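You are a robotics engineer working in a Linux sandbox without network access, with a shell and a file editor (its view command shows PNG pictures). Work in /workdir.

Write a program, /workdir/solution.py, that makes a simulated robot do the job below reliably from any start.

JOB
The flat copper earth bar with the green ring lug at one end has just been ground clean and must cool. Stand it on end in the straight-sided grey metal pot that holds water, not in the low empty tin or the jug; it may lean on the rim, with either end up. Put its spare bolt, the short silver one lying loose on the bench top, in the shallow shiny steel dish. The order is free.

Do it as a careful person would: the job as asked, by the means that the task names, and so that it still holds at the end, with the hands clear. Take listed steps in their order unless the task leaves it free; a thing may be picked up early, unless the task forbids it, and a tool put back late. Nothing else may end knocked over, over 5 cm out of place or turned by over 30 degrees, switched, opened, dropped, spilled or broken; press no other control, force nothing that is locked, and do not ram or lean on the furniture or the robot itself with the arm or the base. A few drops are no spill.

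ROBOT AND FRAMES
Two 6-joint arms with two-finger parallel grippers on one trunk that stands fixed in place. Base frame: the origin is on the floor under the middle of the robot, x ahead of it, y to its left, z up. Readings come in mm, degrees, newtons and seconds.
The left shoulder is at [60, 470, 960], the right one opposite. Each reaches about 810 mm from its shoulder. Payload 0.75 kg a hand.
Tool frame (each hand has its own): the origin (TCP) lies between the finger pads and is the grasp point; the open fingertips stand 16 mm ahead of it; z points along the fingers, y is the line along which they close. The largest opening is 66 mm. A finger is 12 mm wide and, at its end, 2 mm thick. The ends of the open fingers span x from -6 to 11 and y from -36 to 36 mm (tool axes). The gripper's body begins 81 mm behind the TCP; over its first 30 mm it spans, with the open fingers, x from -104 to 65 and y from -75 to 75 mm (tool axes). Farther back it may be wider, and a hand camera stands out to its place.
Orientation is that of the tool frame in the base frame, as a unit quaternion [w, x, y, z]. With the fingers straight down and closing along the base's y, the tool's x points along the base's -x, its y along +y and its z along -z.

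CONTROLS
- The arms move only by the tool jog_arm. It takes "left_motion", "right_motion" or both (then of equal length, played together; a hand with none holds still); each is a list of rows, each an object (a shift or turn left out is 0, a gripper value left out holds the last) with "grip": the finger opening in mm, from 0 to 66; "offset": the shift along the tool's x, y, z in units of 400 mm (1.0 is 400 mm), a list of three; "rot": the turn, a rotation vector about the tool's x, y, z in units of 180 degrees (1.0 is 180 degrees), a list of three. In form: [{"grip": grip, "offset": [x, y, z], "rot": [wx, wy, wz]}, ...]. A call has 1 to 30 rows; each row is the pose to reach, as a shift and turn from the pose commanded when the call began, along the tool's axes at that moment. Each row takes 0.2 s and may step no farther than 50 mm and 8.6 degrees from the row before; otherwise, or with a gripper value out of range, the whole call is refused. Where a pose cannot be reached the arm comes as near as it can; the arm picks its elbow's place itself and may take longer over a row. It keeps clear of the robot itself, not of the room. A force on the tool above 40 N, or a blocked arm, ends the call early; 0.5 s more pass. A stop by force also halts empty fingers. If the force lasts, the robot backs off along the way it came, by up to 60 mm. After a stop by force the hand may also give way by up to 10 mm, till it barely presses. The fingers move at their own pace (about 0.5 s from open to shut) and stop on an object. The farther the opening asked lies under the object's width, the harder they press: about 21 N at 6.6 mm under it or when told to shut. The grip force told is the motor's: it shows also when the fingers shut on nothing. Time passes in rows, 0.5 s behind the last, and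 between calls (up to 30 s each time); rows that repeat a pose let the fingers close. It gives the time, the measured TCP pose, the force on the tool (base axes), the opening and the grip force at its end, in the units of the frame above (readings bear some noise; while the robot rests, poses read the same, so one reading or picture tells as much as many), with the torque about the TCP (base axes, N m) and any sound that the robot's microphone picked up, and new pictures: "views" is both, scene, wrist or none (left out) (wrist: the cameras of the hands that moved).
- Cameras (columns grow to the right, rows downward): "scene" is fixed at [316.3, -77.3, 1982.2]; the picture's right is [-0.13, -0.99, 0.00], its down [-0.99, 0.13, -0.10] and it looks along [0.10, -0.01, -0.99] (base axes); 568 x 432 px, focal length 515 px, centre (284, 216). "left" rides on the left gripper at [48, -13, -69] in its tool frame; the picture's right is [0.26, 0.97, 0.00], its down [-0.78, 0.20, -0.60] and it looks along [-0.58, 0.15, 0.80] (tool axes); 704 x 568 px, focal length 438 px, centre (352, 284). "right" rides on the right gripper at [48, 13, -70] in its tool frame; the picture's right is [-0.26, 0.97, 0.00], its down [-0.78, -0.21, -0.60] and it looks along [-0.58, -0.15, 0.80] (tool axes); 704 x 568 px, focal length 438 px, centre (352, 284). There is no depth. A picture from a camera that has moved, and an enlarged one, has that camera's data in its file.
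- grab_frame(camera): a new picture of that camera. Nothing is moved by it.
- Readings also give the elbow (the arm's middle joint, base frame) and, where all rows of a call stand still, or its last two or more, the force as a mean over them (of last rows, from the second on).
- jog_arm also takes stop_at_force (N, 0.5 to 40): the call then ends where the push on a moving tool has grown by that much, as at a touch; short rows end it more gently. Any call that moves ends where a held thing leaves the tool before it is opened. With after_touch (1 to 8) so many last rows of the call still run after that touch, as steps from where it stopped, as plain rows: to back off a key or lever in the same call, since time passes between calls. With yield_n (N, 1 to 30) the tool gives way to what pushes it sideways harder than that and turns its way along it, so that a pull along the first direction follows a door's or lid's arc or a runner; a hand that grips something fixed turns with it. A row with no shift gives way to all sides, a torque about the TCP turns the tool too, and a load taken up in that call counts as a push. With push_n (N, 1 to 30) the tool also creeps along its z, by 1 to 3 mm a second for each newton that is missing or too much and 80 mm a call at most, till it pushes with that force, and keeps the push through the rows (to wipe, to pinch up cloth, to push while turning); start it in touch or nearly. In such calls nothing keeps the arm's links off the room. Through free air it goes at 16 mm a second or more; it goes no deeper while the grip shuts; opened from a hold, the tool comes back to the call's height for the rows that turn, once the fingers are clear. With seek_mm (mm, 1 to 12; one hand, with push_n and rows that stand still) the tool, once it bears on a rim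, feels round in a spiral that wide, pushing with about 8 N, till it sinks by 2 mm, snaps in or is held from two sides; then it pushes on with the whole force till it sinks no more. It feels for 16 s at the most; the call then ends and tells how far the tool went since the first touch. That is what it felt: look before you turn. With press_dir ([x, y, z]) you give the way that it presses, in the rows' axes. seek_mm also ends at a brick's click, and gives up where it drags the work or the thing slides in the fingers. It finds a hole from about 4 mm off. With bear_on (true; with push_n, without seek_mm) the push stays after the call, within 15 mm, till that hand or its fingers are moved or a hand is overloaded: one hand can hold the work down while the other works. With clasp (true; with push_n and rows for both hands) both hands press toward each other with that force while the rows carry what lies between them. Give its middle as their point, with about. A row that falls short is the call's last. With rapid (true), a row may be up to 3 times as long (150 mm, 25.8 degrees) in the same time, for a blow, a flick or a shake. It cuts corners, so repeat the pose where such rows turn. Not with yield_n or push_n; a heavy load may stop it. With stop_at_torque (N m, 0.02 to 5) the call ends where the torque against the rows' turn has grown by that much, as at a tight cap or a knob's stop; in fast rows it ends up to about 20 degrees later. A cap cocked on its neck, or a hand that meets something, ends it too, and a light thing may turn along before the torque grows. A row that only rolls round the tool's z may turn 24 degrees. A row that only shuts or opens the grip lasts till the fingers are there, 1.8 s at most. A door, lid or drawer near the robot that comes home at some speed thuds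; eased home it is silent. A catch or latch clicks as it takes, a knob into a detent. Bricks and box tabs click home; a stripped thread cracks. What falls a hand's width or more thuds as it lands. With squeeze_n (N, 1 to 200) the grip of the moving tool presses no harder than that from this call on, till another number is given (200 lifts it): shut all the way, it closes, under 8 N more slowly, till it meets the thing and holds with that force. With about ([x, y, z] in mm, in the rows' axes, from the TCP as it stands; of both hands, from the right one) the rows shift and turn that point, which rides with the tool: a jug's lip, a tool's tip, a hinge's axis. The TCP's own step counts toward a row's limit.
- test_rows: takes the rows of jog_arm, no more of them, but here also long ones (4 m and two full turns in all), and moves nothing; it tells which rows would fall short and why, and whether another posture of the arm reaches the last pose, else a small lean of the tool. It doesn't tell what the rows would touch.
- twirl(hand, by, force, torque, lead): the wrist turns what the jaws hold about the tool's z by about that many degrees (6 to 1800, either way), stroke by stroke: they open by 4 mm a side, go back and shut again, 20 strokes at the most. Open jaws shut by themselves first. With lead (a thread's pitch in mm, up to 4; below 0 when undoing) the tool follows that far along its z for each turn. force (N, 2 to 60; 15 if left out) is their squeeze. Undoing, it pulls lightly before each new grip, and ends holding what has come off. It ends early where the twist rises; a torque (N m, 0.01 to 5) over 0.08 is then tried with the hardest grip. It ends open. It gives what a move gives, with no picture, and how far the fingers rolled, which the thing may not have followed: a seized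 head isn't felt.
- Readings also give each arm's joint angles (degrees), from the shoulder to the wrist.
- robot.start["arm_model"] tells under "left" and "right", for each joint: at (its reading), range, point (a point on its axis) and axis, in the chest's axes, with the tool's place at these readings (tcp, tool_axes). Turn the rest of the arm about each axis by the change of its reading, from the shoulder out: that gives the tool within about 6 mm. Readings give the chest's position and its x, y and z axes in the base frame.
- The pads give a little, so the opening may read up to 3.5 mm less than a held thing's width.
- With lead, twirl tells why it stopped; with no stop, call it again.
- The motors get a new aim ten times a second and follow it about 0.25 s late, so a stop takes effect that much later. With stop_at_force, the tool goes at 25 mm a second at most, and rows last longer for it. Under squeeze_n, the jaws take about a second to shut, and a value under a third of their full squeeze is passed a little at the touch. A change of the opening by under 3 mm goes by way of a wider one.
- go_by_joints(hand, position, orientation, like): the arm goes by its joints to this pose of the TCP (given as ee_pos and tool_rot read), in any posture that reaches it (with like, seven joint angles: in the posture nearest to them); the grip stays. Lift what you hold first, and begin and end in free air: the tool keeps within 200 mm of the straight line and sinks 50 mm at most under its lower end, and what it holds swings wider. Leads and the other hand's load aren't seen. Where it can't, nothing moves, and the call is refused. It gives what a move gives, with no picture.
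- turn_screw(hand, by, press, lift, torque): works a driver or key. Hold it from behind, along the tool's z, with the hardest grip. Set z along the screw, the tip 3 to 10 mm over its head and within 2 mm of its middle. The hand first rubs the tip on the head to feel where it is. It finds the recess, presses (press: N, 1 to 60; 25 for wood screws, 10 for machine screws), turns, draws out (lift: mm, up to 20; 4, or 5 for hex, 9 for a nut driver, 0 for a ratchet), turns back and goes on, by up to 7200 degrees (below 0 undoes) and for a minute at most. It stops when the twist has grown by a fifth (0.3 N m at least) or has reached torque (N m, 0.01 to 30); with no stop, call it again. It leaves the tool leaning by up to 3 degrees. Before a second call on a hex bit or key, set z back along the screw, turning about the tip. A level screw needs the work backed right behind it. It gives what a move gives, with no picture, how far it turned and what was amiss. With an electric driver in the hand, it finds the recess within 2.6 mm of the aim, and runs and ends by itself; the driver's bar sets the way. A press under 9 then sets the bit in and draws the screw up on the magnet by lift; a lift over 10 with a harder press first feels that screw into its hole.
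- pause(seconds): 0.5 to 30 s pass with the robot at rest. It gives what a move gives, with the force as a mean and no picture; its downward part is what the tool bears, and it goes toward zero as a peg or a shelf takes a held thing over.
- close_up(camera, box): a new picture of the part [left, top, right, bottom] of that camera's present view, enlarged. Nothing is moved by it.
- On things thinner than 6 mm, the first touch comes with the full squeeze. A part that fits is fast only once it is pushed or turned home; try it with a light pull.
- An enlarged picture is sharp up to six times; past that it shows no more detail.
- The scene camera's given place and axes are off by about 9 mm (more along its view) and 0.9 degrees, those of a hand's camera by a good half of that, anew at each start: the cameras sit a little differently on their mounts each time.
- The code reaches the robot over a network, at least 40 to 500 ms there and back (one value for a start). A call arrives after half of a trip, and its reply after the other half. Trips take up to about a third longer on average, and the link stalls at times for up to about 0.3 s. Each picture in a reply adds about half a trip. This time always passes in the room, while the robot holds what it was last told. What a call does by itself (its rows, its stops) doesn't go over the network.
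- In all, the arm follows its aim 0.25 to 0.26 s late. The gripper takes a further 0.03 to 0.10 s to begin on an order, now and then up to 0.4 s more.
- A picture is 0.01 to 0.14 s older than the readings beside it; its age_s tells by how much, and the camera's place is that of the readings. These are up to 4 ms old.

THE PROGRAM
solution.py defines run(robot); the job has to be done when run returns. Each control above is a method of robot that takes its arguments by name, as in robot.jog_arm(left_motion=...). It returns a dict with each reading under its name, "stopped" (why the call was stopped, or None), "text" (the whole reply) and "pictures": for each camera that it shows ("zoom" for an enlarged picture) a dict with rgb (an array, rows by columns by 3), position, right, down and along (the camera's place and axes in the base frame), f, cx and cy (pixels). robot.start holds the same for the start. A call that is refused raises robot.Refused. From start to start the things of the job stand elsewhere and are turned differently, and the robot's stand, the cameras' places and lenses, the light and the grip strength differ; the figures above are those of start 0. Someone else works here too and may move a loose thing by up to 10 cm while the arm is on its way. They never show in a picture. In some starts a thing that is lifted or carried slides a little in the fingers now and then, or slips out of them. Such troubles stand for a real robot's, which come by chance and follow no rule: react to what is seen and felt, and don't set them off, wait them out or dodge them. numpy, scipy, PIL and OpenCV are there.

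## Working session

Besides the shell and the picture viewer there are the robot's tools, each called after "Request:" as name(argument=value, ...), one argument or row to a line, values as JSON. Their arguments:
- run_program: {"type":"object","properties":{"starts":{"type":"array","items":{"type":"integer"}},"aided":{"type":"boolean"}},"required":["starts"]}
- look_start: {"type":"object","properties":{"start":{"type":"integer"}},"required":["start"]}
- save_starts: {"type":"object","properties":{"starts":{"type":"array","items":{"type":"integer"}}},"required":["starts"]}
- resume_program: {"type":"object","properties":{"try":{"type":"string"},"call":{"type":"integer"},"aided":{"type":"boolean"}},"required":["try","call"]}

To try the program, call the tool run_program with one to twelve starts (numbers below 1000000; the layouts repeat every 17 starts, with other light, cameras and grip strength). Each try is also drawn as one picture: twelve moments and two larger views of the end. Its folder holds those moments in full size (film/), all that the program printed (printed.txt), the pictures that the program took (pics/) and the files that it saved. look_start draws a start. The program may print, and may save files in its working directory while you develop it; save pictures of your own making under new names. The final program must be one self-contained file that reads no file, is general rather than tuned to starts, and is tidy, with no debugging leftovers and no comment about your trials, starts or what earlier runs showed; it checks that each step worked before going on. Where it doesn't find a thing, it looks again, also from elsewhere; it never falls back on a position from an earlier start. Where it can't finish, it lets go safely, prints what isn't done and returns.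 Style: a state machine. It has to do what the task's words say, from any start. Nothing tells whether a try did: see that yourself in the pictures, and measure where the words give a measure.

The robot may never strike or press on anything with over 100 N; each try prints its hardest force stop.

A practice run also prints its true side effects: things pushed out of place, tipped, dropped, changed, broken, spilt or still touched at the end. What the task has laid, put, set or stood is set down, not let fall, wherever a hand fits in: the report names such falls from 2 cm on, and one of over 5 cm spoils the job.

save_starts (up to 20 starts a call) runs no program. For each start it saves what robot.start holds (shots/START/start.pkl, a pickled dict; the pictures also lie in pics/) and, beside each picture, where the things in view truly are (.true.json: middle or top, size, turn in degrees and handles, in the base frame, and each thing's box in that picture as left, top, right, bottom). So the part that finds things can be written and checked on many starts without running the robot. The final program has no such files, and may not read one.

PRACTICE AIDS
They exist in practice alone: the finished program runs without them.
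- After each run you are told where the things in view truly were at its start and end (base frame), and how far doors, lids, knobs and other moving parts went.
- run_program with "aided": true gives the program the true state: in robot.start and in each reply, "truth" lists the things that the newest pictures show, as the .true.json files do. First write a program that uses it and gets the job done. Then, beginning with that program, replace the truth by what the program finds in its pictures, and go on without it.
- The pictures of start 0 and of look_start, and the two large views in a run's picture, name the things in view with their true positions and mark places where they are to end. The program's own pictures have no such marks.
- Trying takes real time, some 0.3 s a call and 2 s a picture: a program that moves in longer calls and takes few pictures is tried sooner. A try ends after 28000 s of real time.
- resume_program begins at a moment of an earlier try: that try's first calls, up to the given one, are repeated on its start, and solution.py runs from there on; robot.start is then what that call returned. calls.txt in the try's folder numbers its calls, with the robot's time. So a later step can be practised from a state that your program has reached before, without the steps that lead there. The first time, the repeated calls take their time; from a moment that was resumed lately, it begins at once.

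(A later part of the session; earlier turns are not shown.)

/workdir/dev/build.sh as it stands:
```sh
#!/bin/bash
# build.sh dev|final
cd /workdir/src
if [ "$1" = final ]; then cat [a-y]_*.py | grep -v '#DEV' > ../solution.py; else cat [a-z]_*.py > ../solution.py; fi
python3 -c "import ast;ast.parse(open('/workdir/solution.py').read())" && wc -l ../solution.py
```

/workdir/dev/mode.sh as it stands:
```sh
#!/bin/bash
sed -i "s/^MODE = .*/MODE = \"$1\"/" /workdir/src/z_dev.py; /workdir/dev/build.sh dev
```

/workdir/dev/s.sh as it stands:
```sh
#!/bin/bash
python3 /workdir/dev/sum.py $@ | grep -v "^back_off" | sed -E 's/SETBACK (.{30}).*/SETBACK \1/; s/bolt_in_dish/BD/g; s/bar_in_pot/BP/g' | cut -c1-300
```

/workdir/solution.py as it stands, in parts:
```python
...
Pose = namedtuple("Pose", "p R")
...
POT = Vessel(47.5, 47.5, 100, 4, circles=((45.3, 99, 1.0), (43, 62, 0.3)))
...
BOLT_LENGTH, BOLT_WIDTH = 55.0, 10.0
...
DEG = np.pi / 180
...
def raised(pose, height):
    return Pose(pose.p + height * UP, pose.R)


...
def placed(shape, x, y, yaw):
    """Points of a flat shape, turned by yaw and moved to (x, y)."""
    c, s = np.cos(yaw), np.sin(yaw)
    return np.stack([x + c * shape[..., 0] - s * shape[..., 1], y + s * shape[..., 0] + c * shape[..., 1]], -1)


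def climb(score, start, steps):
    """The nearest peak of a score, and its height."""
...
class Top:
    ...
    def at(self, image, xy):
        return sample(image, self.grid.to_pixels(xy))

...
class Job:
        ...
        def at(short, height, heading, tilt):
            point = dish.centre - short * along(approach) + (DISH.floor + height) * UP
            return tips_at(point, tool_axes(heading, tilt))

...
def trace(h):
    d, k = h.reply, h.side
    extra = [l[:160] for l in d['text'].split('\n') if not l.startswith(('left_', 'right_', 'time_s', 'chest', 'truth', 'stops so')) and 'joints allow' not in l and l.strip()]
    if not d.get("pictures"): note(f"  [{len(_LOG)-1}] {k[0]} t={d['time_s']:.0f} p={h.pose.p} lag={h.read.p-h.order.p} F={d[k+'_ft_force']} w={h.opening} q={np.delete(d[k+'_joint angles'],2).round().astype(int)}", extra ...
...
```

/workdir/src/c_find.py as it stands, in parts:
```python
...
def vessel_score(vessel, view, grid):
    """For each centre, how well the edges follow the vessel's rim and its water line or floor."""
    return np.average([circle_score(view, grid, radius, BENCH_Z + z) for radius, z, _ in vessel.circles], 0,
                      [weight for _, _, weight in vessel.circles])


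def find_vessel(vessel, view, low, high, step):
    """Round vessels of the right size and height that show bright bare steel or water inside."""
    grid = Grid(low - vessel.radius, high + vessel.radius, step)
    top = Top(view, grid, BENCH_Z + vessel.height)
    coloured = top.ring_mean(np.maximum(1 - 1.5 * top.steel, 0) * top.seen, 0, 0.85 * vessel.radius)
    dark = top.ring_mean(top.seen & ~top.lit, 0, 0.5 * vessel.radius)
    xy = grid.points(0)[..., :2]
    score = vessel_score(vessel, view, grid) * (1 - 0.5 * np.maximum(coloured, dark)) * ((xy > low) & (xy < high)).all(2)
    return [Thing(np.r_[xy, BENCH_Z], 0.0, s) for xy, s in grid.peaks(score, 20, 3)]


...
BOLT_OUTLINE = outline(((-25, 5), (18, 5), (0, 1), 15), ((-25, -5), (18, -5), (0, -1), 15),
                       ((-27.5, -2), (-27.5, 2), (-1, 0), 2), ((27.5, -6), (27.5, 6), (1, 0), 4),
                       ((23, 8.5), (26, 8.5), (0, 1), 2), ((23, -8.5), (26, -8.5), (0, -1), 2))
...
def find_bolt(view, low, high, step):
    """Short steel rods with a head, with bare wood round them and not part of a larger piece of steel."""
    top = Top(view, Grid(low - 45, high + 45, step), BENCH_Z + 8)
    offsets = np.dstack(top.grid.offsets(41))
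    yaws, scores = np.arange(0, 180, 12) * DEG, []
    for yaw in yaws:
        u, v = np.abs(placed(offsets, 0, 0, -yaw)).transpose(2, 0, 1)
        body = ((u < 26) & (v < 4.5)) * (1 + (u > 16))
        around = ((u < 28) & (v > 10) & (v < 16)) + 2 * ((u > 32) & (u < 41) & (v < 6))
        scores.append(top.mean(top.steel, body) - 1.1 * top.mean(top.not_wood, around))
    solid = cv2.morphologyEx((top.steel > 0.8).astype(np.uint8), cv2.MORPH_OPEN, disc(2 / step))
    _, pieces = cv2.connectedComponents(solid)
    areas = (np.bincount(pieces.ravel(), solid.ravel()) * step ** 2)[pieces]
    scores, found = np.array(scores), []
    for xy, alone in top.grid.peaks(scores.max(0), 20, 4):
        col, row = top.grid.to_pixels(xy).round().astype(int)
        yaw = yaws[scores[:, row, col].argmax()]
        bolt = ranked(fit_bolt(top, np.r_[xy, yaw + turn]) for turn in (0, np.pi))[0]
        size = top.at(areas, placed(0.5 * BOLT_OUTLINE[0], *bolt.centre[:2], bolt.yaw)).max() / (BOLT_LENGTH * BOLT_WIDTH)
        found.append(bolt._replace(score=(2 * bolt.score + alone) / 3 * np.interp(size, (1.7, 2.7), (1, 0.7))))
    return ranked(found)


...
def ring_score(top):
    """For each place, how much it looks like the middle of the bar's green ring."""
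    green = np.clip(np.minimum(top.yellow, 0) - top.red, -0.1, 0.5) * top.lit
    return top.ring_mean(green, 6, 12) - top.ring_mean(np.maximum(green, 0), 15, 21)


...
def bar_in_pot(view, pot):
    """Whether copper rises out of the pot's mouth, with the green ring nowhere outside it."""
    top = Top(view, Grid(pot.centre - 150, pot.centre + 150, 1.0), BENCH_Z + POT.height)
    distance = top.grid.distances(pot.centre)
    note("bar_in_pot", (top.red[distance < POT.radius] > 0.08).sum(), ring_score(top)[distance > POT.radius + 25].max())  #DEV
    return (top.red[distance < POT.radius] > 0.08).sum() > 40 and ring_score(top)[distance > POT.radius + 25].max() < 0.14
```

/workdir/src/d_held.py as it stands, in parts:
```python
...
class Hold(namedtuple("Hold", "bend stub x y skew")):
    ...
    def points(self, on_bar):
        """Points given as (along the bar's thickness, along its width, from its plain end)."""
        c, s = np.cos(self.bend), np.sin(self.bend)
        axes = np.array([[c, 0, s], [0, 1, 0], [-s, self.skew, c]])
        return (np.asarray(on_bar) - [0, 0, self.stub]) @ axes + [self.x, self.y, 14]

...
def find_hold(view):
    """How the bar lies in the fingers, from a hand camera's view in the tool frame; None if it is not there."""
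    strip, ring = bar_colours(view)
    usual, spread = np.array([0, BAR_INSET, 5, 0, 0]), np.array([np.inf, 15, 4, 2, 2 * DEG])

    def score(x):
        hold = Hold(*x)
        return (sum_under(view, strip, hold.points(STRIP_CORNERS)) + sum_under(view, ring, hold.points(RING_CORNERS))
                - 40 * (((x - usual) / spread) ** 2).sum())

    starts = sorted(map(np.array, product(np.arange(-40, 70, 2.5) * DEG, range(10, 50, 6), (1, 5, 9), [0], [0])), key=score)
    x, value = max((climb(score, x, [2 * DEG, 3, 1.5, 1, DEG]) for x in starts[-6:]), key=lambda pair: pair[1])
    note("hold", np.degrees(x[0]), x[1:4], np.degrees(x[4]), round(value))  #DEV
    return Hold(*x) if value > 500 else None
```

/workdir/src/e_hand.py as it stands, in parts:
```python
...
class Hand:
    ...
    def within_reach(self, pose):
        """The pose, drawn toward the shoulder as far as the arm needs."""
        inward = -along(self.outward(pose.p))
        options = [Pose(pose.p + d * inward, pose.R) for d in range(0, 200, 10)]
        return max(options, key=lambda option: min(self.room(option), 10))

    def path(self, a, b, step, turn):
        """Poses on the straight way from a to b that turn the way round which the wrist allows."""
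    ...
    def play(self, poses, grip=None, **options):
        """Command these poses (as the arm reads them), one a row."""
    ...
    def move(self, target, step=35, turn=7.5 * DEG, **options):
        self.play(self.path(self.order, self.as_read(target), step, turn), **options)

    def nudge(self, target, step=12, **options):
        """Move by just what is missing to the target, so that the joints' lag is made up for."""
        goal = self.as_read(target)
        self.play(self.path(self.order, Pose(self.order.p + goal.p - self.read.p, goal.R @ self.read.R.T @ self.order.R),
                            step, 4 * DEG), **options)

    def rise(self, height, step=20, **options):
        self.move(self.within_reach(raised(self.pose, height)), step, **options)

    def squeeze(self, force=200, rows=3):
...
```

Request:
run_program(
  starts=[78,82,81,83,84,85,86,87,88,89,90,91],
  aided=true,
)

```text
start 78: the program ran to its end; ended at 147 s after 88 calls; force stops 0; side effects: none; picture: runs/034_start78/film.png
truly, at the start (base frame, mm): copper earth bar middle [501.0, 337.0, 862.0], turned -100.0 degrees; quench pot middle [347.0, 166.0, 910.0], turned 23.0 degrees; bolt middle [354.0, -245.0, 868.0], turned -9.0 degrees; steel parts dish middle [420.0, -87.0, 881.0], turned -64.0 degrees; sanding block middle [625.0, -75.0, 875.0], turned -32.0 degrees; tool drawer middle [483.0, 87.0, 753.0], slid to 0.0 (shut 0.0, open 320.0)
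truly, at the end (base frame, mm): copper earth bar middle [308.0, 168.0, 950.0], turned -5.0 degrees; quench pot middle [347.0, 166.0, 910.0], turned 22.0 degrees; bolt middle [418.0, -85.0, 882.0], turned -136.0 degrees; steel parts dish middle [420.0, -87.0, 881.0], turned -64.0 degrees; vice jaw middle [307.0, -585.0, 930.0], slid to 0.0 (shut 0.0, open 80.0); vice screw bar middle [233.0, -585.0, 906.0], turned to 0.0 degrees (shut 0.0, open 200.0); stone cover catch middle [424.0, 764.0, 1052.0], turned to 0.0 degrees (shut 0.0, open 90.0); stone cover middle [375.0, 767.0, 975.0], turned to 0.0 degrees (shut 0.0, open 85.0); grinding wheel middle [370.0, 797.0, 975.0], turned to 0.0 degrees (shut 0.0, open 360.0); tool rest middle [280.0, 811.0, 966.0], slid to 0.0 (shut 0.0, open 16.0); eye shield middle [363.0, 864.0, 1087.0], turned to 0.0 degrees (shut 0.0, open 125.0)
truly, parts that move: tool drawer slides from 0 (shut) to 320 (open) mm: 0 at the start, 0 to 0 on the way, 0 at the end; stone cover catch turns from 0 (shut) to 90 (open) degrees: 0 at the start, 0 to 0 on the way, 0 at the end; stone cover turns from 0 (shut) to 85 (open) degrees: 0 at the start, 0 to 0 on the way, 0 at the end; grinding wheel turns from 0 (shut) to 360 (open) degrees: 0 at the start, 0 to 0 on the way, 0 at the end; tool rest slides from 0 (shut) to 16 (open) mm: 0 at the start, 0 to 0 on the way, 0 at the end; eye shield turns from 0 (shut) to 125 (open) degrees: 0 at the start, 0 to 0 on the way, 0 at the end; rag drawer slides from 0 (shut) to 320 (open) mm: 0 at the start, 0 to 0 on the way, 0 at the end; jack release valve turns from 0 (shut) to 180 (open) degrees: 0 at the start, 0 to 0 on the way, 0 at the end
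The bolt is in the dish.
The bar is in the pot.

start 82: the program ran to its end; ended at 147 s after 90 calls; force stops 0; side effects: none; picture: runs/034_start82/film.png
truly, at the start (base frame, mm): copper earth bar middle [473.0, 393.0, 862.0], turned 37.0 degrees; quench pot middle [440.0, 106.0, 910.0], turned 129.0 degrees; bolt middle [399.0, -272.0, 868.0], turned -154.0 degrees; steel parts dish middle [395.0, -80.0, 881.0], turned 4.0 degrees; sanding block middle [625.0, -75.0, 875.0], turned -32.0 degrees
truly, at the end (base frame, mm): copper earth bar middle [428.0, 144.0, 950.0], turned -68.0 degrees; quench pot middle [440.0, 106.0, 910.0], turned 128.0 degrees; bolt middle [409.0, -74.0, 882.0], turned -106.0 degrees; steel parts dish middle [395.0, -80.0, 881.0], turned 4.0 degrees; vice jaw middle [308.0, -585.0, 930.0], slid to 0.0 (shut 0.0, open 80.0); vice screw bar middle [233.0, -585.0, 906.0], turned to 0.0 degrees (shut 0.0, open 200.0); stone cover catch middle [424.0, 764.0, 1052.0], turned to 0.0 degrees (shut 0.0, open 90.0); stone cover middle [375.0, 767.0, 975.0], turned to 0.0 degrees (shut 0.0, open 85.0)
truly, parts that move: stone cover catch turns from 0 (shut) to 90 (open) degrees: 0 at the start, 0 to 0 on the way, 0 at the end; stone cover turns from 0 (shut) to 85 (open) degrees: 0 at the start, 0 to 0 on the way, 0 at the end; grinding wheel turns from 0 (shut) to 360 (open) degrees: 0 at the start, 0 to 0 on the way, 0 at the end; tool rest slides from 0 (shut) to 16 (open) mm: 0 at the start, 0 to 0 on the way, 0 at the end; vice jaw slides from 0 (shut) to 80 (open) mm: 0 at the start, 0 to 0 on the way, 0 at the end; vice screw bar turns from 0 (shut) to 200 (open) degrees: 0 at the start, 0 to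 0 on the way, 0 at the end; rag drawer slides from 0 (shut) to 320 (open) mm: 0 at the start, 0 to 0 on the way, 0 at the end; tool drawer slides from 0 (shut) to 320 (open) mm: 0 at the start, 0 to 0 on the way, 0 at the end
The bolt is in the dish.
The bar is in the pot.

start 81: the program ran to its end; ended at 228 s after 142 calls; force stops 0; side effects: none; picture: runs/034_start81/film.png
truly, at the start (base frame, mm): copper earth bar middle [523.0, 325.0, 862.0], turned 148.0 degrees; quench pot middle [460.0, 76.0, 910.0], turned 3.0 degrees; bolt middle [443.0, -212.0, 868.0], turned 0.0 degrees; steel parts dish middle [428.0, -82.0, 881.0], turned 79.0 degrees
truly, at the end (base frame, mm): copper earth bar middle [453.0, 89.0, 930.0], turned -62.0 degrees; quench pot middle [460.0, 76.0, 910.0], turned 3.0 degrees; bolt middle [429.0, -85.0, 882.0], turned -110.0 degrees; steel parts dish middle [427.0, -82.0, 881.0], turned 79.0 degrees; vice jaw middle [357.0, -585.0, 930.0], slid to 0.0 (shut 0.0, open 80.0); vice screw bar middle [283.0, -585.0, 906.0], turned to 0.0 degrees (shut 0.0, open 200.0); stone cover middle [425.0, 767.0, 975.0], turned to 0.0 degrees (shut 0.0, open 85.0)
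truly, parts that move: stone cover turns from 0 (shut) to 85 (open) degrees: 0 at the start, 0 to 0 on the way, 0 at the end; rag drawer slides from 0 (shut) to 320 (open) mm: 0 at the start, 0 to 0 on the way, 0 at the end; tool drawer slides from 0 (shut) to 320 (open) mm: 0 at the start, 0 to 0 on the way, 0 at the end; grinder drawer slides from 0 (shut) to 320 (open) mm: 0 at the start, 0 to 0 on the way, 0 at the end; jack pump lever turns from -8 (shut) to 40 (open) degrees: -0 at the start, -0 to -0 on the way, -0 at the end; jack release valve turns from 0 (shut) to 180 (open) degrees: 0 at the start, 0 to 0 on the way, 0 at the end; vice jaw slides from 0 (shut) to 80 (open) mm: 0 at the start, 0 to 0 on the way, 0 at the end; vice screw bar turns from 0 (shut) to 200 (open) degrees: 0 at the start, 0 to 0 on the way, 0 at the end
pick_bar: the bar is not where it was
pick_bar: the bar has slipped out of the fingers
The bolt is in the dish.
The bar is in the pot.

start 83: the program ran to its end; ended at 184 s after 103 calls; force stops 0; side effects: none; picture: runs/034_start83/film.png
truly, at the start (base frame, mm): copper earth bar middle [530.0, 173.0, 862.0], turned -109.0 degrees; quench pot middle [467.0, 4.0, 910.0], turned 146.0 degrees; bolt middle [419.0, -411.0, 868.0], turned -83.0 degrees; steel parts dish middle [492.0, -175.0, 881.0], turned 81.0 degrees; stone cover middle [425.0, 717.0, 975.0], turned to 0.0 degrees (shut 0.0, open 85.0)
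truly, at the end (base frame, mm): copper earth bar middle [436.0, 26.0, 949.0], turned -40.0 degrees; quench pot middle [467.0, 4.0, 910.0], turned 146.0 degrees; bolt middle [493.0, -176.0, 882.0], turned -130.0 degrees; steel parts dish middle [492.0, -175.0, 881.0], turned 81.0 degrees; vice jaw middle [358.0, -635.0, 930.0], slid to 0.0 (shut 0.0, open 80.0); vice screw bar middle [283.0, -635.0, 906.0], turned to 0.0 degrees (shut 0.0, open 200.0)
truly, parts that move: stone cover turns from 0 (shut) to 85 (open) degrees: 0 at the start, 0 to 0 on the way, 0 at the end; vice jaw slides from 0 (shut) to 80 (open) mm: 0 at the start, 0 to 0 on the way, 0 at the end; vice screw bar turns from 0 (shut) to 200 (open) degrees: 0 at the start, 0 to 0 on the way, 0 at the end; rag drawer slides from 0 (shut) to 320 (open) mm: 0 at the start, 0 to 0 on the way, 0 at the end; tool drawer slides from 0 (shut) to 320 (open) mm: 0 at the start, 0 to 0 on the way, 0 at the end; jack release valve turns from 0 (shut) to 180 (open) degrees: 0 at the start, 0 to 0 on the way, 0 at the end; grinder drawer slides from 0 (shut) to 320 (open) mm: 0 at the start, 0 to 0 on the way, 0 at the end
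pick_bar: the bar is not where it was
The bolt is in the dish.
The bar is in the pot.

start 84: the program ran to its end; ended at 196 s after 106 calls; force stops 0; side effects: none; picture: runs/034_start84/film.png
truly, at the start (base frame, mm): copper earth bar middle [429.0, 309.0, 862.0], turned 129.0 degrees; quench pot middle [401.0, 34.0, 910.0], turned -176.0 degrees; bolt middle [601.0, -399.0, 868.0], turned -92.0 degrees; steel parts dish middle [511.0, -162.0, 881.0], turned 177.0 degrees
truly, at the end (base frame, mm): copper earth bar middle [387.0, 70.0, 950.0], turned -62.0 degrees; quench pot middle [401.0, 34.0, 910.0], turned -176.0 degrees; bolt middle [513.0, -166.0, 882.0], turned -106.0 degrees; steel parts dish middle [511.0, -162.0, 881.0], turned 177.0 degrees; vice jaw middle [357.0, -635.0, 930.0], slid to 0.0 (shut 0.0, open 80.0); vice screw bar middle [283.0, -635.0, 906.0], turned to 0.0 degrees (shut 0.0, open 200.0)
truly, parts that move: rag drawer slides from 0 (shut) to 320 (open) mm: 0 at the start, 0 to 0 on the way, 0 at the end; tool drawer slides from 0 (shut) to 320 (open) mm: 0 at the start, 0 to 0 on the way, 0 at the end; grinder drawer slides from 0 (shut) to 320 (open) mm: 0 at the start, 0 to 0 on the way, 0 at the end; vice jaw slides from 0 (shut) to 80 (open) mm: 0 at the start, 0 to 0 on the way, 0 at the end; vice screw bar turns from 0 (shut) to 200 (open) degrees: 0 at the start, 0 to 0 on the way, 0 at the end
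pick_bolt: the bolt is not where it was
The bolt is in the dish.
The bar is in the pot.

start 85: the program ran to its end; ended at 174 s after 113 calls; force stops 0; side effects: none; picture: runs/034_start85/film.png
truly, at the start (base frame, mm): copper earth bar middle [446.0, 260.0, 862.0], turned -99.0 degrees; quench pot middle [419.0, 110.0, 910.0], turned 179.0 degrees; bolt middle [558.0, -374.0, 868.0], turned -58.0 degrees; steel parts dish middle [450.0, -179.0, 881.0], turned 133.0 degrees; stone cover middle [425.0, 767.0, 975.0], turned to 0.0 degrees (shut 0.0, open 85.0)
truly, at the end (base frame, mm): copper earth bar middle [419.0, 94.0, 931.0], turned 102.0 degrees; quench pot middle [419.0, 110.0, 910.0], turned 179.0 degrees; bolt middle [453.0, -180.0, 882.0], turned -100.0 degrees; steel parts dish middle [450.0, -179.0, 881.0], turned 133.0 degrees; vice jaw middle [358.0, -585.0, 930.0], slid to 0.0 (shut 0.0, open 80.0); vice screw bar middle [283.0, -585.0, 906.0], turned to 0.0 degrees (shut 0.0, open 200.0)
truly, parts that move: stone cover turns from 0 (shut) to 85 (open) degrees: 0 at the start, 0 to 0 on the way, 0 at the end; rag drawer slides from 0 (shut) to 320 (open) mm: 0 at the start, 0 to 0 on the way, 0 at the end; tool drawer slides from 0 (shut) to 320 (open) mm: 0 at the start, 0 to 0 on the way, 0 at the end; grinder drawer slides from 0 (shut) to 320 (open) mm: 0 at the start, 0 to 0 on the way, 0 at the end; vice jaw slides from 0 (shut) to 80 (open) mm: 0 at the start, 0 to 0 on the way, 0 at the end; vice screw bar turns from 0 (shut) to 200 (open) degrees: 0 at the start, 0 to 0 on the way, 0 at the end
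pick_bolt: the bolt is not where it was
The bolt is in the dish.
The bar is in the pot.

start 86: the program ran to its end; ended at 167 s after 85 calls; force stops 0; side effects: none; picture: runs/034_start86/film.png
truly, at the start (base frame, mm): copper earth bar middle [564.0, 330.0, 862.0], turned -16.0 degrees; quench pot middle [562.0, 137.0, 910.0], turned -164.0 degrees; bolt middle [442.0, -196.0, 868.0], turned 171.0 degrees; steel parts dish middle [508.0, -70.0, 881.0], turned -27.0 degrees
truly, at the end (base frame, mm): copper earth bar middle [524.0, 146.0, 949.0], turned 10.0 degrees; quench pot middle [562.0, 137.0, 910.0], turned -164.0 degrees; bolt middle [505.0, -76.0, 882.0], turned -133.0 degrees; steel parts dish middle [508.0, -70.0, 881.0], turned -27.0 degrees; vice screw bar middle [333.0, -535.0, 906.0], turned to 0.0 degrees (shut 0.0, open 200.0); vice jaw middle [407.0, -535.0, 930.0], slid to 0.0 (shut 0.0, open 80.0)
truly, parts that move: rag drawer slides from 0 (shut) to 320 (open) mm: 0 at the start, 0 to 0 on the way, 0 at the end; tool drawer slides from 0 (shut) to 320 (open) mm: 0 at the start, 0 to 0 on the way, 0 at the end; vice screw bar turns from 0 (shut) to 200 (open) degrees: 0 at the start, 0 to 0 on the way, 0 at the end; vice jaw slides from 0 (shut) to 80 (open) mm: 0 at the start, 0 to 0 on the way, 0 at the end
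The bolt is in the dish.
The bar is in the pot.

start 87: the program ran to its end; ended at 167 s after 99 calls; force stops 0; side effects: none; picture: runs/034_start87/film.png
truly, at the start (base frame, mm): copper earth bar middle [486.0, 226.0, 862.0], turned 2.0 degrees; quench pot middle [549.0, 103.0, 910.0], turned -175.0 degrees; bolt middle [482.0, -366.0, 868.0], turned 81.0 degrees; steel parts dish middle [470.0, -163.0, 881.0], turned -37.0 degrees
truly, at the end (base frame, mm): copper earth bar middle [567.0, 103.0, 931.0], turned 157.0 degrees; quench pot middle [550.0, 103.0, 910.0], turned -175.0 degrees; bolt middle [475.0, -162.0, 882.0], turned -108.0 degrees; steel parts dish middle [468.0, -163.0, 881.0], turned -37.0 degrees; vice jaw middle [357.0, -585.0, 930.0], slid to 0.0 (shut 0.0, open 80.0); vice screw bar middle [283.0, -585.0, 906.0], turned to 0.0 degrees (shut 0.0, open 200.0); stone cover middle [425.0, 767.0, 975.0], turned to 0.0 degrees (shut 0.0, open 85.0)
truly, parts that move: stone cover turns from 0 (shut) to 85 (open) degrees: 0 at the start, 0 to 0 on the way, 0 at the end; vice jaw slides from 0 (shut) to 80 (open) mm: 0 at the start, 0 to 0 on the way, 0 at the end; vice screw bar turns from 0 (shut) to 200 (open) degrees: 0 at the start, 0 to 0 on the way, 0 at the end; rag drawer slides from 0 (shut) to 320 (open) mm: 0 at the start, 0 to 0 on the way, 0 at the end; tool drawer slides from 0 (shut) to 320 (open) mm: 0 at the start, 0 to 0 on the way, 0 at the end; tool rest slides from 0 (shut) to 16 (open) mm: 0 at the start, 0 to 0 on the way, 0 at the end; grinding wheel turns from 0 (shut) to 360 (open) degrees: 0 at the start, 0 to 0 on the way, 0 at the end
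pick_bar: the bar is not where it was
The bolt is in the dish.
The bar is in the pot.

start 88: the program ran to its end; ended at 249 s after 157 calls; force stops 0; side effects: none; picture: runs/034_start88/film.png
truly, at the start (base frame, mm): copper earth bar middle [482.0, 346.0, 862.0], turned -81.0 degrees; quench pot middle [431.0, 102.0, 910.0], turned -115.0 degrees; bolt middle [454.0, -349.0, 868.0], turned 175.0 degrees; steel parts dish middle [502.0, -61.0, 881.0], turned 167.0 degrees
truly, at the end (base frame, mm): copper earth bar middle [392.0, 108.0, 949.0], turned 0.0 degrees; quench pot middle [431.0, 102.0, 910.0], turned -115.0 degrees; bolt middle [506.0, -63.0, 882.0], turned -117.0 degrees; steel parts dish middle [502.0, -61.0, 881.0], turned 167.0 degrees; vice jaw middle [358.0, -585.0, 930.0], slid to 0.0 (shut 0.0, open 80.0); vice screw bar middle [283.0, -585.0, 906.0], turned to 0.0 degrees (shut 0.0, open 200.0)
truly, parts that move: vice jaw slides from 0 (shut) to 80 (open) mm: 0 at the start, 0 to 0 on the way, 0 at the end; vice screw bar turns from 0 (shut) to 200 (open) degrees: 0 at the start, 0 to 0 on the way, 0 at the end; rag drawer slides from 0 (shut) to 320 (open) mm: 0 at the start, 0 to 0 on the way, 0 at the end; tool drawer slides from 0 (shut) to 320 (open) mm: 0 at the start, 0 to 0 on the way, 0 at the end; grinder drawer slides from 0 (shut) to 320 (open) mm: 0 at the start, 0 to 0 on the way, 0 at the end
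pick_bar: the bar has slipped out of the fingers
pick_bar: the bar is not where it was
pick_bar: the bar has slipped out of the fingers
The bolt is in the dish.
The bar is in the pot.

start 89: the program ran to its end; ended at 191 s after 119 calls; force stops 0; side effects: none; picture: runs/034_start89/film.png
truly, at the start (base frame, mm): copper earth bar middle [418.0, 295.0, 862.0], turned 62.0 degrees; quench pot middle [346.0, 72.0, 910.0], turned -86.0 degrees; bolt middle [434.0, -267.0, 868.0], turned 110.0 degrees; steel parts dish middle [373.0, -125.0, 881.0], turned 176.0 degrees; sanding block middle [625.0, -75.0, 875.0], turned -32.0 degrees; tool drawer middle [483.0, 87.0, 753.0], slid to 0.0 (shut 0.0, open 320.0); steel base plate middle [660.0, -195.0, 865.0], turned -90.0 degrees
truly, at the end (base frame, mm): copper earth bar middle [348.0, 111.0, 949.0], turned -100.0 degrees; quench pot middle [346.0, 72.0, 910.0], turned -86.0 degrees; bolt middle [379.0, -123.0, 882.0], turned -88.0 degrees; steel parts dish middle [373.0, -125.0, 881.0], turned 176.0 degrees; vice jaw middle [307.0, -585.0, 930.0], slid to 0.0 (shut 0.0, open 80.0); vice screw bar middle [233.0, -585.0, 906.0], turned to 0.0 degrees (shut 0.0, open 200.0)
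truly, parts that move: tool drawer slides from 0 (shut) to 320 (open) mm: 0 at the start, 0 to 0 on the way, 0 at the end; vice jaw slides from 0 (shut) to 80 (open) mm: 0 at the start, 0 to 0 on the way, 0 at the end; vice screw bar turns from 0 (shut) to 200 (open) degrees: 0 at the start, 0 to 0 on the way, 0 at the end; rag drawer slides from 0 (shut) to 320 (open) mm: 0 at the start, 0 to 0 on the way, 0 at the end
pick_bolt: the bolt is not where it was
pick_bar: the bar has slipped out of the fingers
The bolt is in the dish.
The bar is in the pot.

start 90: the program ran to its end; ended at 214 s after 138 calls; force stops 0; side effects: none; picture: runs/034_start90/film.png
truly, at the start (base frame, mm): copper earth bar middle [473.0, 347.0, 862.0], turned -128.0 degrees; quench pot middle [396.0, 110.0, 910.0], turned -6.0 degrees; bolt middle [418.0, -252.0, 868.0], turned -169.0 degrees; steel parts dish middle [447.0, -136.0, 881.0], turned 95.0 degrees
truly, at the end (base frame, mm): copper earth bar middle [357.0, 113.0, 950.0], turned -13.0 degrees; quench pot middle [395.0, 110.0, 910.0], turned -7.0 degrees; bolt middle [451.0, -141.0, 882.0], turned -124.0 degrees; steel parts dish middle [447.0, -136.0, 881.0], turned 95.0 degrees; vice jaw middle [357.0, -635.0, 930.0], slid to 0.0 (shut 0.0, open 80.0); vice screw bar middle [283.0, -635.0, 906.0], turned to 0.0 degrees (shut 0.0, open 200.0)
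truly, parts that move: vice jaw slides from 0 (shut) to 80 (open) mm: 0 at the start, 0 to 0 on the way, 0 at the end; vice screw bar turns from 0 (shut) to 200 (open) degrees: 0 at the start, 0 to 0 on the way, 0 at the end; rag drawer slides from 0 (shut) to 320 (open) mm: 0 at the start, 0 to 0 on the way, 0 at the end; tool drawer slides from 0 (shut) to 320 (open) mm: 0 at the start, 0 to 0 on the way, 0 at the end; grinder drawer slides from 0 (shut) to 320 (open) mm: 0 at the start, 0 to 0 on the way, 0 at the end; jack release valve turns from 0 (shut) to 180 (open) degrees: 0 at the start, 0 to 0 on the way, 0 at the end; jack pump lever turns from -8 (shut) to 40 (open) degrees: -0 at the start, -0 to -0 on the way, -0 at the end
pick_bolt: the bolt has slipped out of the fingers
pick_bolt: the bolt is not where it was
The bolt is in the dish.
The bar is in the pot.

start 91: the program ran to its end; ended at 177 s after 100 calls; force stops 0; side effects: none; picture: runs/034_start91/film.png
truly, at the start (base frame, mm): copper earth bar middle [418.0, 309.0, 862.0], turned -104.0 degrees; quench pot middle [435.0, 54.0, 910.0], turned -6.0 degrees; bolt middle [514.0, -375.0, 868.0], turned 134.0 degrees; steel parts dish middle [398.0, -220.0, 881.0], turned 119.0 degrees; sanding block middle [625.0, -125.0, 875.0], turned -32.0 degrees; tool drawer middle [483.0, 37.0, 753.0], slid to 0.0 (shut 0.0, open 320.0)
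truly, at the end (base frame, mm): copper earth bar middle [434.0, 39.0, 930.0], turned 93.0 degrees; quench pot middle [435.0, 54.0, 910.0], turned -6.0 degrees; bolt middle [399.0, -220.0, 882.0], turned -73.0 degrees; steel parts dish middle [397.0, -220.0, 881.0], turned 119.0 degrees; vice jaw middle [308.0, -635.0, 930.0], slid to 0.0 (shut 0.0, open 80.0); vice screw bar middle [233.0, -635.0, 906.0], turned to 0.0 degrees (shut 0.0, open 200.0)
truly, parts that move: tool drawer slides from 0 (shut) to 320 (open) mm: 0 at the start, 0 to 0 on the way, 0 at the end; vice jaw slides from 0 (shut) to 80 (open) mm: 0 at the start, 0 to 0 on the way, 0 at the end; rag drawer slides from 0 (shut) to 320 (open) mm: 0 at the start, 0 to 0 on the way, 0 at the end; stone cover turns from 0 (shut) to 85 (open) degrees: 0 at the start, 0 to 0 on the way, 0 at the end; grinding wheel turns from 0 (shut) to 360 (open) degrees: 0 at the start, 0 to 0 on the way, 0 at the end; tool rest slides from 0 (shut) to 16 (open) mm: 0 at the start, 0 to 0 on the way, 0 at the end; grinder drawer slides from 0 (shut) to 320 (open) mm: 0 at the start, 0 to 0 on the way, 0 at the end; jack pump lever turns from -8 (shut) to 40 (open) degrees: -0 at the start, -0 to -0 on the way, -0 at the end
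The bolt is in the dish.
The bar is in the pot.
```

```bash
cd /workdir && cat dev/moved.py | head -30; python3 dev/moved.py 034 2>&1 | cut -c1-260; dev/s.sh 034 | head -60
```

```text
import glob,re,numpy as np
for d in sorted(glob.glob('/workdir/runs/0*')):
    try: T=open(d+'/trace.txt').read().split('\n')
    except: continue
    st=None; cur={}; first={}; ev=[]; slip=False
    def flush():
        for n in cur:
            if n in first and np.linalg.norm(cur[n][:2]-first[n][:2])>15:
                g=[]
                for a,v,R,h in (('bolt','dish',74,27),('bolt','pot',47,27),('bar','pot',47,86),('bar','dish',74,86)):
                    if n in (a,v) and a in cur and v in cur:
                        p=cur[a]; u=np.array([np.cos(np.radians(p[2])),np.sin(np.radians(p[2]))])
                        gap=min(np.linalg.norm(p[:2]+t*u-cur[v][:2]) for t in np.linspace(-h,h,21))-R
                        if gap<60: g.append(f'{a}-{v} gap {gap:.0f}')
                ev.append(f"{n}{'(slip)' if slip else ''} by {np.linalg.norm(cur[n][:2]-first[n][:2]):.0f} to {cur[n][:2].astype(int)} {g or ''}")
            first[n]=cur[n]
    for l in T:
        if l.startswith('=='):
            if st=='survey': flush(); slip=False
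            st=l[3:]
            if st=='survey': cur={}
            if st=='lay_down': first.pop('bolt',0)
        if 'slipped' in l: slip=True
        m=re.match(r'find (\w+) \[\(array\(\[([^]]*)\]\), (-?\d+), ([\d.]+)',re.sub(r'np.float(32|64)','',l))
        if m and st=='survey' and float(m[4])>0.5: cur[m[1]]=np.r_[np.array(m[2].split(','),float),float(m[3])]
    if ev: print(d[14:],'; '.join(ev))
012_start38 bolt by 50 to [ 377 -281] ['bolt-dish gap 58']
012_start39 dish by 89 to [494 -60] 
015_start41 bolt by 86 to [ 452 -460] 
015_start42 bolt by 53 to [ 411 -362] 
015_start50 bolt by 68 to [ 613 -451] 
018_start43 bolt by 54 to [ 424 -324] 
018_start53 bolt(slip) by 34 to [ 458 -344] 
018_start58 bar by 53 to [404 230] 
018_start63 bar(slip) by 50 to [363 250] 
019_start45 bolt(slip) by 23 to [ 438 -341] 
025_start54 bolt by 53 to [ 501 -355] 
025_start66 bolt(slip) by 92 to [ 407 -323] ['bolt-dish gap 60']
025_start67 bolt(slip) by 15 to [ 587 -418] 
026_start51 bolt(slip) by 31 to [ 574 -361] ; bolt(slip) by 46 to [ 571 -315] 
026_start61 bolt by 80 to [ 372 -310] 
026_start65 bolt(slip) by 57 to [ 462 -245] 
026_start67 bolt by 77 to [ 604 -344] 
026_start75 bolt by 92 to [ 435 -427] 
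026_start79 bolt by 61 to [ 413 -310] ['bolt-dish gap 5']
029_start42 bar by 97 to [343 321] ['bar-pot gap 24']; bar(slip) by 22 to [315 302] ['bar-pot gap 20']
029_start45 bar(slip) by 72 to [493 209] ; bar by 34 to [522 191] 
029_start47 bar by 24 to [547 326] 
030_start42 bar(slip) by 20 to [383 387] ['bar-pot gap 55']
030_start47 bar by 69 to [462 318] 
030_start53 bar by 66 to [500 303] 
031_start41 bar by 101 to [460 206] 
031_start42 bar by 36 to [371 436] 
031_start58 bar by 71 to [441 208] 
033_start71 bar by 60 to [506 403] 
033_start73 bolt(slip) by 26 to [ 382 -252] ['bolt-dish gap 51']
033_start77 bolt by 53 to [ 479 -226] 
033_start81 bolt by 74 to [ 416 -288] ; bolt(slip) by 34 to [ 447 -308] 
034_start81 bar by 98 to [502 420] 
034_start83 bar by 100 to [531 295] 
034_start84 bolt by 95 to [ 512 -481] 
034_start85 bolt by 82 to [ 519 -432] 
034_start87 bar by 60 to [448 182] 
034_start88 bar by 69 to [388 357] 
034_start89 bolt by 55 to [ 450 -314] ; bar(slip) by 15 to [403 301] 
034_start90 bolt by 63 to [ 379 -297] 
#### 034_start78
survey: dish=0.67 pot=0.7 bolt=0.93 bar=0.85 
pick_bolt: grasp [0. 10.] 0.0 3.5 81.17 48.92 bolt=0.92 a0.74 a0.85 a0.83 miss [-0.2 0.9 -0.2] touch 3.19 
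place_bolt: place [-20. 10.] 0.25 dish=0.57 dish=0.41 touch 5.04 BD 0.73 
survey: dish=0.67 BD 0.81 pot=0.7 bar=0.85 
pick_bar: grasp [0. 10.] 0.0 -51.0 137.68 110.37 bar=0.87 a0.87 a0.85 a0.83 miss [1.1 1.9 0.1] touch 1.45 
turn_bar: <117 998> h7/28/8 
place_bar: <117 998> h7/28/8 place [-130. 16. 5.] 140 <106 1001> h7/29/8 pot=0.77 <100 943> h7/28/8 pot=0.73 <95 894> h7/28/8 pot=0.57 touch 5.24 <95 864> miss [0.7 -0.9 5.5] <95 864> BP 157 0.01 
survey: <95 864> dish=0.67 BD 0.81 pot=0.58 BP 656 0.0 cpu 34.47
#### 034_start81
survey: dish=0.71 pot=0.83 bolt=0.98 bar=0.82 
pick_bolt: grasp [0. 10.] 11.29 3.5 48.84 21.77 bolt=0.94 a0.8 a0.74 a0.72 miss [-2.3 1.2 0.3] touch 0.5 
place_bolt: place [-20. 10.] 2.07 dish=0.54 dish=0.48 touch 1.39 BD 0.63 
survey: dish=0.71 BD 0.66 pot=0.83 bar=0.82 
pick_bar: grasp [180. -10.] 23.93 -51.0 36.85 121.92 bar=0.83 a0.2 SETBACK the bar is not where it was 
survey: dish=0.71 BD 0.65 pot=0.83 BP 0 0.0 bar=0.81 
pick_bar: grasp [180. 0.] 25.0 -51.0 63.25 231.67 bar=0.78 a0.78 a0.76 a0.76 miss [-0.2 -0.4 -0.6] touch 2.04 [88]!['stopped in row 17 (left hand): the held thing left the tool; the commanded pose is now the measured one'] SETBACK the bar has slipped out of the
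survey: dish=0.71 BD 0.65 pot=0.83 BP 0 0.0 bar=0.81 
pick_bar: grasp [180. 0.] 25.0 -51.0 58.22 230.78 bar=0.8 a0.79 a0.65 a0.78 miss [3.5 -0.7 0.5] touch 2.08 
turn_bar: <32 1035> h-18/26/1 <46 1007> h-11/23/-1 <49 1003> h-8/23/-1 <77 971> h20/23/-2 
place_bar: <77 972> h20/23/-1 place [160. 16. 5.] 57 <79 994> h28/23/-3 pot=0.71 <76 942> h28/22/-4 pot=0.76 <81 877> h30/24/-4 pot=0.77 touch -2.14 <76 864> miss [-2.1 1.3 -2.1] <49 864> BP 421 0.02 
survey: <49 864> dish=0.71 BD 0.65 pot=0.69 BP 636 0.0 cpu 60.87
#### 034_start82
survey: dish=0.64 pot=0.71 bolt=0.96 bar=0.84 
pick_bolt: grasp [0. 10.] 0.0 3.5 94.67 71.7 bolt=0.92 a0.81 a0.87 a0.86 miss [1. 1.1 0.2] touch 2.04 
place_bolt: place [-20. 10.] 2.27 dish=0.49 UNSURE dish=0.33 touch 7.06 BD 0.59 
survey: dish=0.64 BD 0.87 pot=0.71 bar=0.84 
pick_bar: grasp [0. 10.] 0.0 -51.0 114.88 106.2 bar=0.87 a0.85 a0.85 a0.85 miss [-0.2 -0.1 0.1] touch 1.51 
turn_bar: <114 997> h10/32/10 
place_bar: <114 997> h11/32/10 place [150. 16. 5.] 75 <107 1000> h11/32/10 pot=0.75 <100 942> h11/32/10 pot=0.74 <94 883> h11/32/10 pot=0.68 touch 0.42 <95 864> miss [-1.7 2. 1. ] <96 864> BP 120 0.0 
survey: <96 864> dish=0.64 BD 0.87 pot=0.64 BP 293 0.01 cpu 40.55
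#### 034_start83
survey: dish=0.69 pot=0.78 bolt=0.93 bar=0.86 
pick_bolt: grasp [0. 10.] 0.0 3.5 125.84 94.9 bolt=0.94 a0.9 a0.86 a0.83 miss [0.8 -1.2 -0.4] touch 2.72 
place_bolt: place [-20. 10.] 1.46 dish=0.54 dish=0.51 touch 3.94 BD 0.73 
survey: dish=0.69 BD 0.81 pot=0.78 bar=0.86 
pick_bar: grasp [0. 10.] 0.02 -51.0 48.71 95.97 bar=0.8 a0.84 a0.26 SETBACK the bar is not where it was 
survey: dish=0.69 BD 0.81 pot=0.78 BP 0 0.0 bar=0.89 
pick_bar: grasp [0. 10.] 0.0 -51.0 84.22 190.16 bar=0.84 a0.84 a0.83 a0.83 miss [0.1 -0.5 -0.7] touch 2.72 
turn_bar: <105 984> h18/33/10 
place_bar: <105 983> h18/33/10 place [-160. 24. 5.] 29 <112 985> h18/33/10 pot=0.77 <103 936> h18/33/9 pot=0.73 <95 894> h19/33/9 pot=0.58 touch 2.14 <94 864> miss [1.4 0.8 1.5] <100 864> BP 60 0.0 
survey: <100 864> dish=0.69 BD 0.81 pot=0.74 BP 115 0.0 cpu 42.8
#### 034_start84
survey: dish=0.68 pot=0.76 bolt=0.96 bar=0.85 
pick_bolt: grasp [0. 10.] 0.0 3.5 70.43 97.06 bolt=0.89 a0.04 SETBACK the bolt is not where it was 
survey: dish=0.67 BD 0.09 pot=0.77 bolt=0.96 bar=0.85 
pick_bolt: grasp [0. 10.] 0.0 3.5 101.73 154.46 bolt=0.89 a0.92 a0.85 a0.84 miss [1.2 -0.9 2.6] touch 1.32 
place_bolt: place [-20. 10.] 3.43 dish=0.52 dish=0.49 touch 3.46 BD 0.61 
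survey: dish=0.68 BD 0.86 pot=0.77 bar=0.85 
pick_bar: grasp [0. 0.] 6.43 -51.0 32.43 97.92 bar=0.8 a0.82 a0.83 a0.82 miss [-0.8 1. -0.3] touch 1.34 
turn_bar: <114 998> h11/32/10 
place_bar: <114 997> h11/31/10 place [160. 20. 5.] 47 <109 1001> h11/30/9 pot=0.73 <101 941> h11/29/9 pot=0.77 <95 898> h11/28/8 pot=0.7 touch 0.33 <94 864> miss [-0.6 0.2 0.7] <94 864> BP 200 0.0 
survey: <94 864> dish=0.68 BD 0.86 pot=0.67 BP 369 0.0 cpu 45.15
#### 034_start85
survey: dish=0.67 pot=0.75 bolt=0.96 bar=0.8 
pick_bolt: grasp [0. 10.] 0.0 3.5 53.49 87.37 bolt=0.95 a0.93 a0.02 SETBACK the bolt is not where it was 
survey: dish=0.67 BD 0.17 pot=0.75 bolt=0.92 bar=0.81 
pick_bolt: grasp [0. 10.] 0.0 3.5 131.08 113.15 bolt=0.92 a0.92 a0.86 a0.85 miss [-0.7 -0.2 1.3] touch 0.71 
place_bolt: place [-20. 10.] 3.95 dish=0.52 dish=0.56 touch 0.95 BD 0.7 
survey: dish=0.67 BD 0.66 pot=0.75 bar=0.8 
```

```bash
cd /workdir && dev/build.sh final && awk 'length>120{print FILENAME": "FNR": "length}' solution.py; python3 -m pyflakes solution.py 2>&1 | head; python3 - <<'EOF'
import ast,re,collections
src=open('/workdir/solution.py').read(); T=ast.parse(src)
words=collections.Counter(re.findall(r'[A-Za-z_]\w*',src))
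defs=[n.name for n in ast.walk(T) if isinstance(n,(ast.FunctionDef,ast.ClassDef))]
names=[n.id for n in ast.walk(T) if isinstance(n,ast.Name) and isinstance(n.ctx,ast.Store)]
attrs=[n.attr for n in ast.walk(T) if isinstance(n,ast.Attribute) and isinstance(n.ctx,ast.Store)]
imps=[a.asname or a.name for n in ast.walk(T) if isinstance(n,(ast.Import,ast.ImportFrom)) for a in n.names]
print('once only:',[w for w in set(defs+names+attrs+imps) if words[w]<2])
for f in ast.walk(T):
    if isinstance(f,ast.FunctionDef):
        st={n.id for n in ast.walk(f) if isinstance(n,ast.Name) and isinstance(n.ctx,ast.Store)}|{a.arg for a in f.args.args}
        ld={n.id for n in ast.walk(f) if isinstance(n,ast.Name) and isinstance(n.ctx,ast.Load)}
        u=st-ld-{'_','self'}
        if u: print(f.name,u)
print(re.findall(r'note\(|keep\(|trace\(|truth|DEV|open\(',src))
EOF
grep -n "#" solution.py
```

```text
1200 ../solution.py
solution.py: 406: 121
solution.py: 463: 122
solution.py: 555: 122
solution.py: 612: 124
solution.py: 711: 121
python3.13: No module named pyflakes
once only: []
[]
35:# ---------------------------------------------------------------- geometry
91:# ---------------------------------------------------------------- pictures
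246:# ---------------------------------------------------------------- matching a hand's picture to the map
369:# ---------------------------------------------------------------- finding the things
558:# ---------------------------------------------------------------- the bar in the hand and in the pot
617:# ---------------------------------------------------------------- one arm
775:# ---------------------------------------------------------------- choosing poses
852:# ---------------------------------------------------------------- the job
898:    # -------- looking and deciding
1002:    # -------- picking up
1089:    # -------- putting in place
```

```bash
cd /workdir && python3 - <<'EOF'
def rep(f,a,b):
    p='/workdir/src/'+f; s=open(p).read(); assert s.count(a)==1,(f,a,s.count(a)); open(p,'w').write(s.replace(a,b))
rep('c_find.py','''    xy = grid.points(0)[..., :2]
    score = vessel_score(vessel, view, grid) * (1 - 0.5 * np.maximum(coloured, dark)) * ((xy > low) & (xy < high)).all(2)
''','''    cells = grid.points(0)[..., :2]
    inside = ((cells > low) & (cells < high)).all(2)
    score = vessel_score(vessel, view, grid) * (1 - 0.5 * np.maximum(coloured, dark)) * inside
''')
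rep('c_find.py','''        size = top.at(areas, placed(0.5 * BOLT_OUTLINE[0], *bolt.centre[:2], bolt.yaw)).max() / (BOLT_LENGTH * BOLT_WIDTH)
        found.append(bolt._replace(score=(2 * bolt.score + alone) / 3 * np.interp(size, (1.7, 2.7), (1, 0.7))))
''','''        area = top.at(areas, placed(0.5 * BOLT_OUTLINE[0], *bolt.centre[:2], bolt.yaw)).max()
        small = np.interp(area / (BOLT_LENGTH * BOLT_WIDTH), (1.7, 2.7), (1, 0.7))
        found.append(bolt._replace(score=(2 * bolt.score + alone) / 3 * small))
''')
rep('c_find.py','''    return (top.red[distance < POT.radius] > 0.08).sum() > 40 and ring_score(top)[distance > POT.radius + 25].max() < 0.14
''','''    copper_area = (top.red[distance < POT.radius] > 0.08).sum()
    return copper_area > 40 and ring_score(top)[distance > POT.radius + 25].max() < 0.14
''')
rep('d_held.py','''    starts = sorted(map(np.array, product(np.arange(-40, 70, 2.5) * DEG, range(10, 50, 6), (1, 5, 9), [0], [0])), key=score)
    x, value = max((climb(score, x, [2 * DEG, 3, 1.5, 1, DEG]) for x in starts[-6:]), key=lambda pair: pair[1])
''','''    guesses = map(np.array, product(np.arange(-40, 70, 2.5) * DEG, range(10, 50, 6), (1, 5, 9), [0], [0]))
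    fits = [climb(score, guess, [2 * DEG, 3, 1.5, 1, DEG]) for guess in sorted(guesses, key=score)[-6:]]
    x, value = max(fits, key=lambda fit: fit[1])
''')
rep('e_hand.py','''        self.play(self.path(self.order, Pose(self.order.p + goal.p - self.read.p, goal.R @ self.read.R.T @ self.order.R),
                            step, 4 * DEG), **options)
''','''        order = Pose(self.order.p + goal.p - self.read.p, goal.R @ self.read.R.T @ self.order.R)
        self.play(self.path(self.order, order, 12, 4 * DEG))
''')
rep('e_hand.py','def nudge(self, target, step=12, **options):','def nudge(self, target):')
rep('e_hand.py','''    def rise(self, height, step=20, **options):
        self.move(self.within_reach(raised(self.pose, height)), step, **options)
''','''    def rise(self, height, step=20):
        self.move(self.within_reach(raised(self.pose, height)), step)
''')
EOF
grep -n "nudge(\|rise(" src/*.py | cut -c1-150; dev/build.sh final; awk 'length>120{print FILENAME": "FNR": "length}' solution.py; dev/mode.sh ""; python3 - <<'EOF'
import glob,re
v=[]
for d in sorted(glob.glob('/workdir/runs/03[34]*')):
    T=open(d+'/trace.txt').read()
    m=re.findall(r'bar_in_pot (\d+) ([\d.-]+)',T); b=re.findall(r'bolt_in_dish ([\d.]+)',T)
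    print(d[14:],[(int(a),float(c)) for a,c in m][-2:],b, T.count('UNSURE'))
EOF
```

```text
src/e_hand.py:93:    def nudge(self, target):
src/e_hand.py:99:    def rise(self, height, step=20):
src/f_job.py:150:                hand.rise(height)
src/f_job.py:193:                hand.nudge(above(height))
src/f_job.py:207:        self.hand.rise(100)
src/f_job.py:220:        hand.rise(175, 10)
src/f_job.py:282:        hand.nudge(at(0, 14, heading, tilt))
src/f_job.py:284:        hand.rise(60)
src/f_job.py:326:            hand.nudge(above(height))
1204 ../solution.py
1295 ../solution.py
033_start68 [(178, 0.0), (214, 0.0)] ['0.63', '0.68', '0.68'] 0
033_start69 [(162, 0.0), (175, 0.0)] ['0.21', '0.71', '0.74', '0.74'] 0
033_start70 [(110, 0.0), (315, 0.0)] ['0.18', '0.72', '0.67', '0.67', '0.67'] 0
033_start71 [(407, 0.0), (458, 0.01)] ['0.59', '0.81', '0.81', '0.81', '0.81'] 0
033_start72 [(441, 0.0), (553, 0.02)] ['0.51', '0.71', '0.71'] 0
033_start73 [(684, 0.0), (745, 0.01)] ['0.19', '0.69', '0.71', '0.71', '0.71', '0.72'] 0
033_start74 [(170, 0.0), (440, 0.0)] ['0.17', '0.68', '0.76', '0.76', '0.75', '0.76'] 0
033_start77 [(165, 0.0), (209, 0.0)] ['0.21', '0.61', '0.77', '0.76'] 0
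033_start78 [(123, 0.01), (656, 0.0)] ['0.42', '0.43'] 0
033_start80 [(90, 0.0), (117, 0.01)] ['0.67', '0.69', '0.7'] 0
033_start81 [(121, 0.02), (110, 0.0)] ['0.21', '0.21', '0.21', '0.59', '0.65', '0.65', '0.64', '0.65', '0.65'] 0
033_start82 [(0, 0.0), (0, 0.0)] ['0.66', '0.87', '0.87', '0.87', '0.87', '0.87', '0.87', '0.87', '0.87', '0.87'] 1
034_start78 [(157, 0.01), (656, 0.0)] ['0.73', '0.81', '0.81'] 0
034_start81 [(421, 0.02), (636, 0.0)] ['0.63', '0.66', '0.65', '0.65', '0.65'] 0
034_start82 [(120, 0.0), (293, 0.01)] ['0.59', '0.87', '0.87'] 1
034_start83 [(60, 0.0), (115, 0.0)] ['0.73', '0.81', '0.81', '0.81'] 0
034_start84 [(200, 0.0), (369, 0.0)] ['0.09', '0.61', '0.86', '0.86'] 0
034_start85 [(414, 0.0), (669, 0.0)] ['0.17', '0.7', '0.66', '0.65'] 0
034_start86 [(122, 0.0), (157, 0.0)] ['0.72', '0.79', '0.8'] 0
034_start87 [(0, 0.0), (636, 0.01)] ['0.68', '0.87', '0.87', '0.87'] 0
034_start88 [(153, 0.01), (162, 0.0)] ['0.57', '0.68', '0.68', '0.68', '0.68', '0.68'] 0
034_start89 [(89, 0.0), (176, 0.01)] ['0.19', '0.66', '0.66', '0.67', '0.66'] 0
034_start90 [(175, 0.0), (155, 0.0)] ['0.18', '0.19', '0.58', '0.83', '0.83'] 0
034_start91 [(533, 0.03), (659, 0.02)] ['0.57', '0.69', '0.69'] 0
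```

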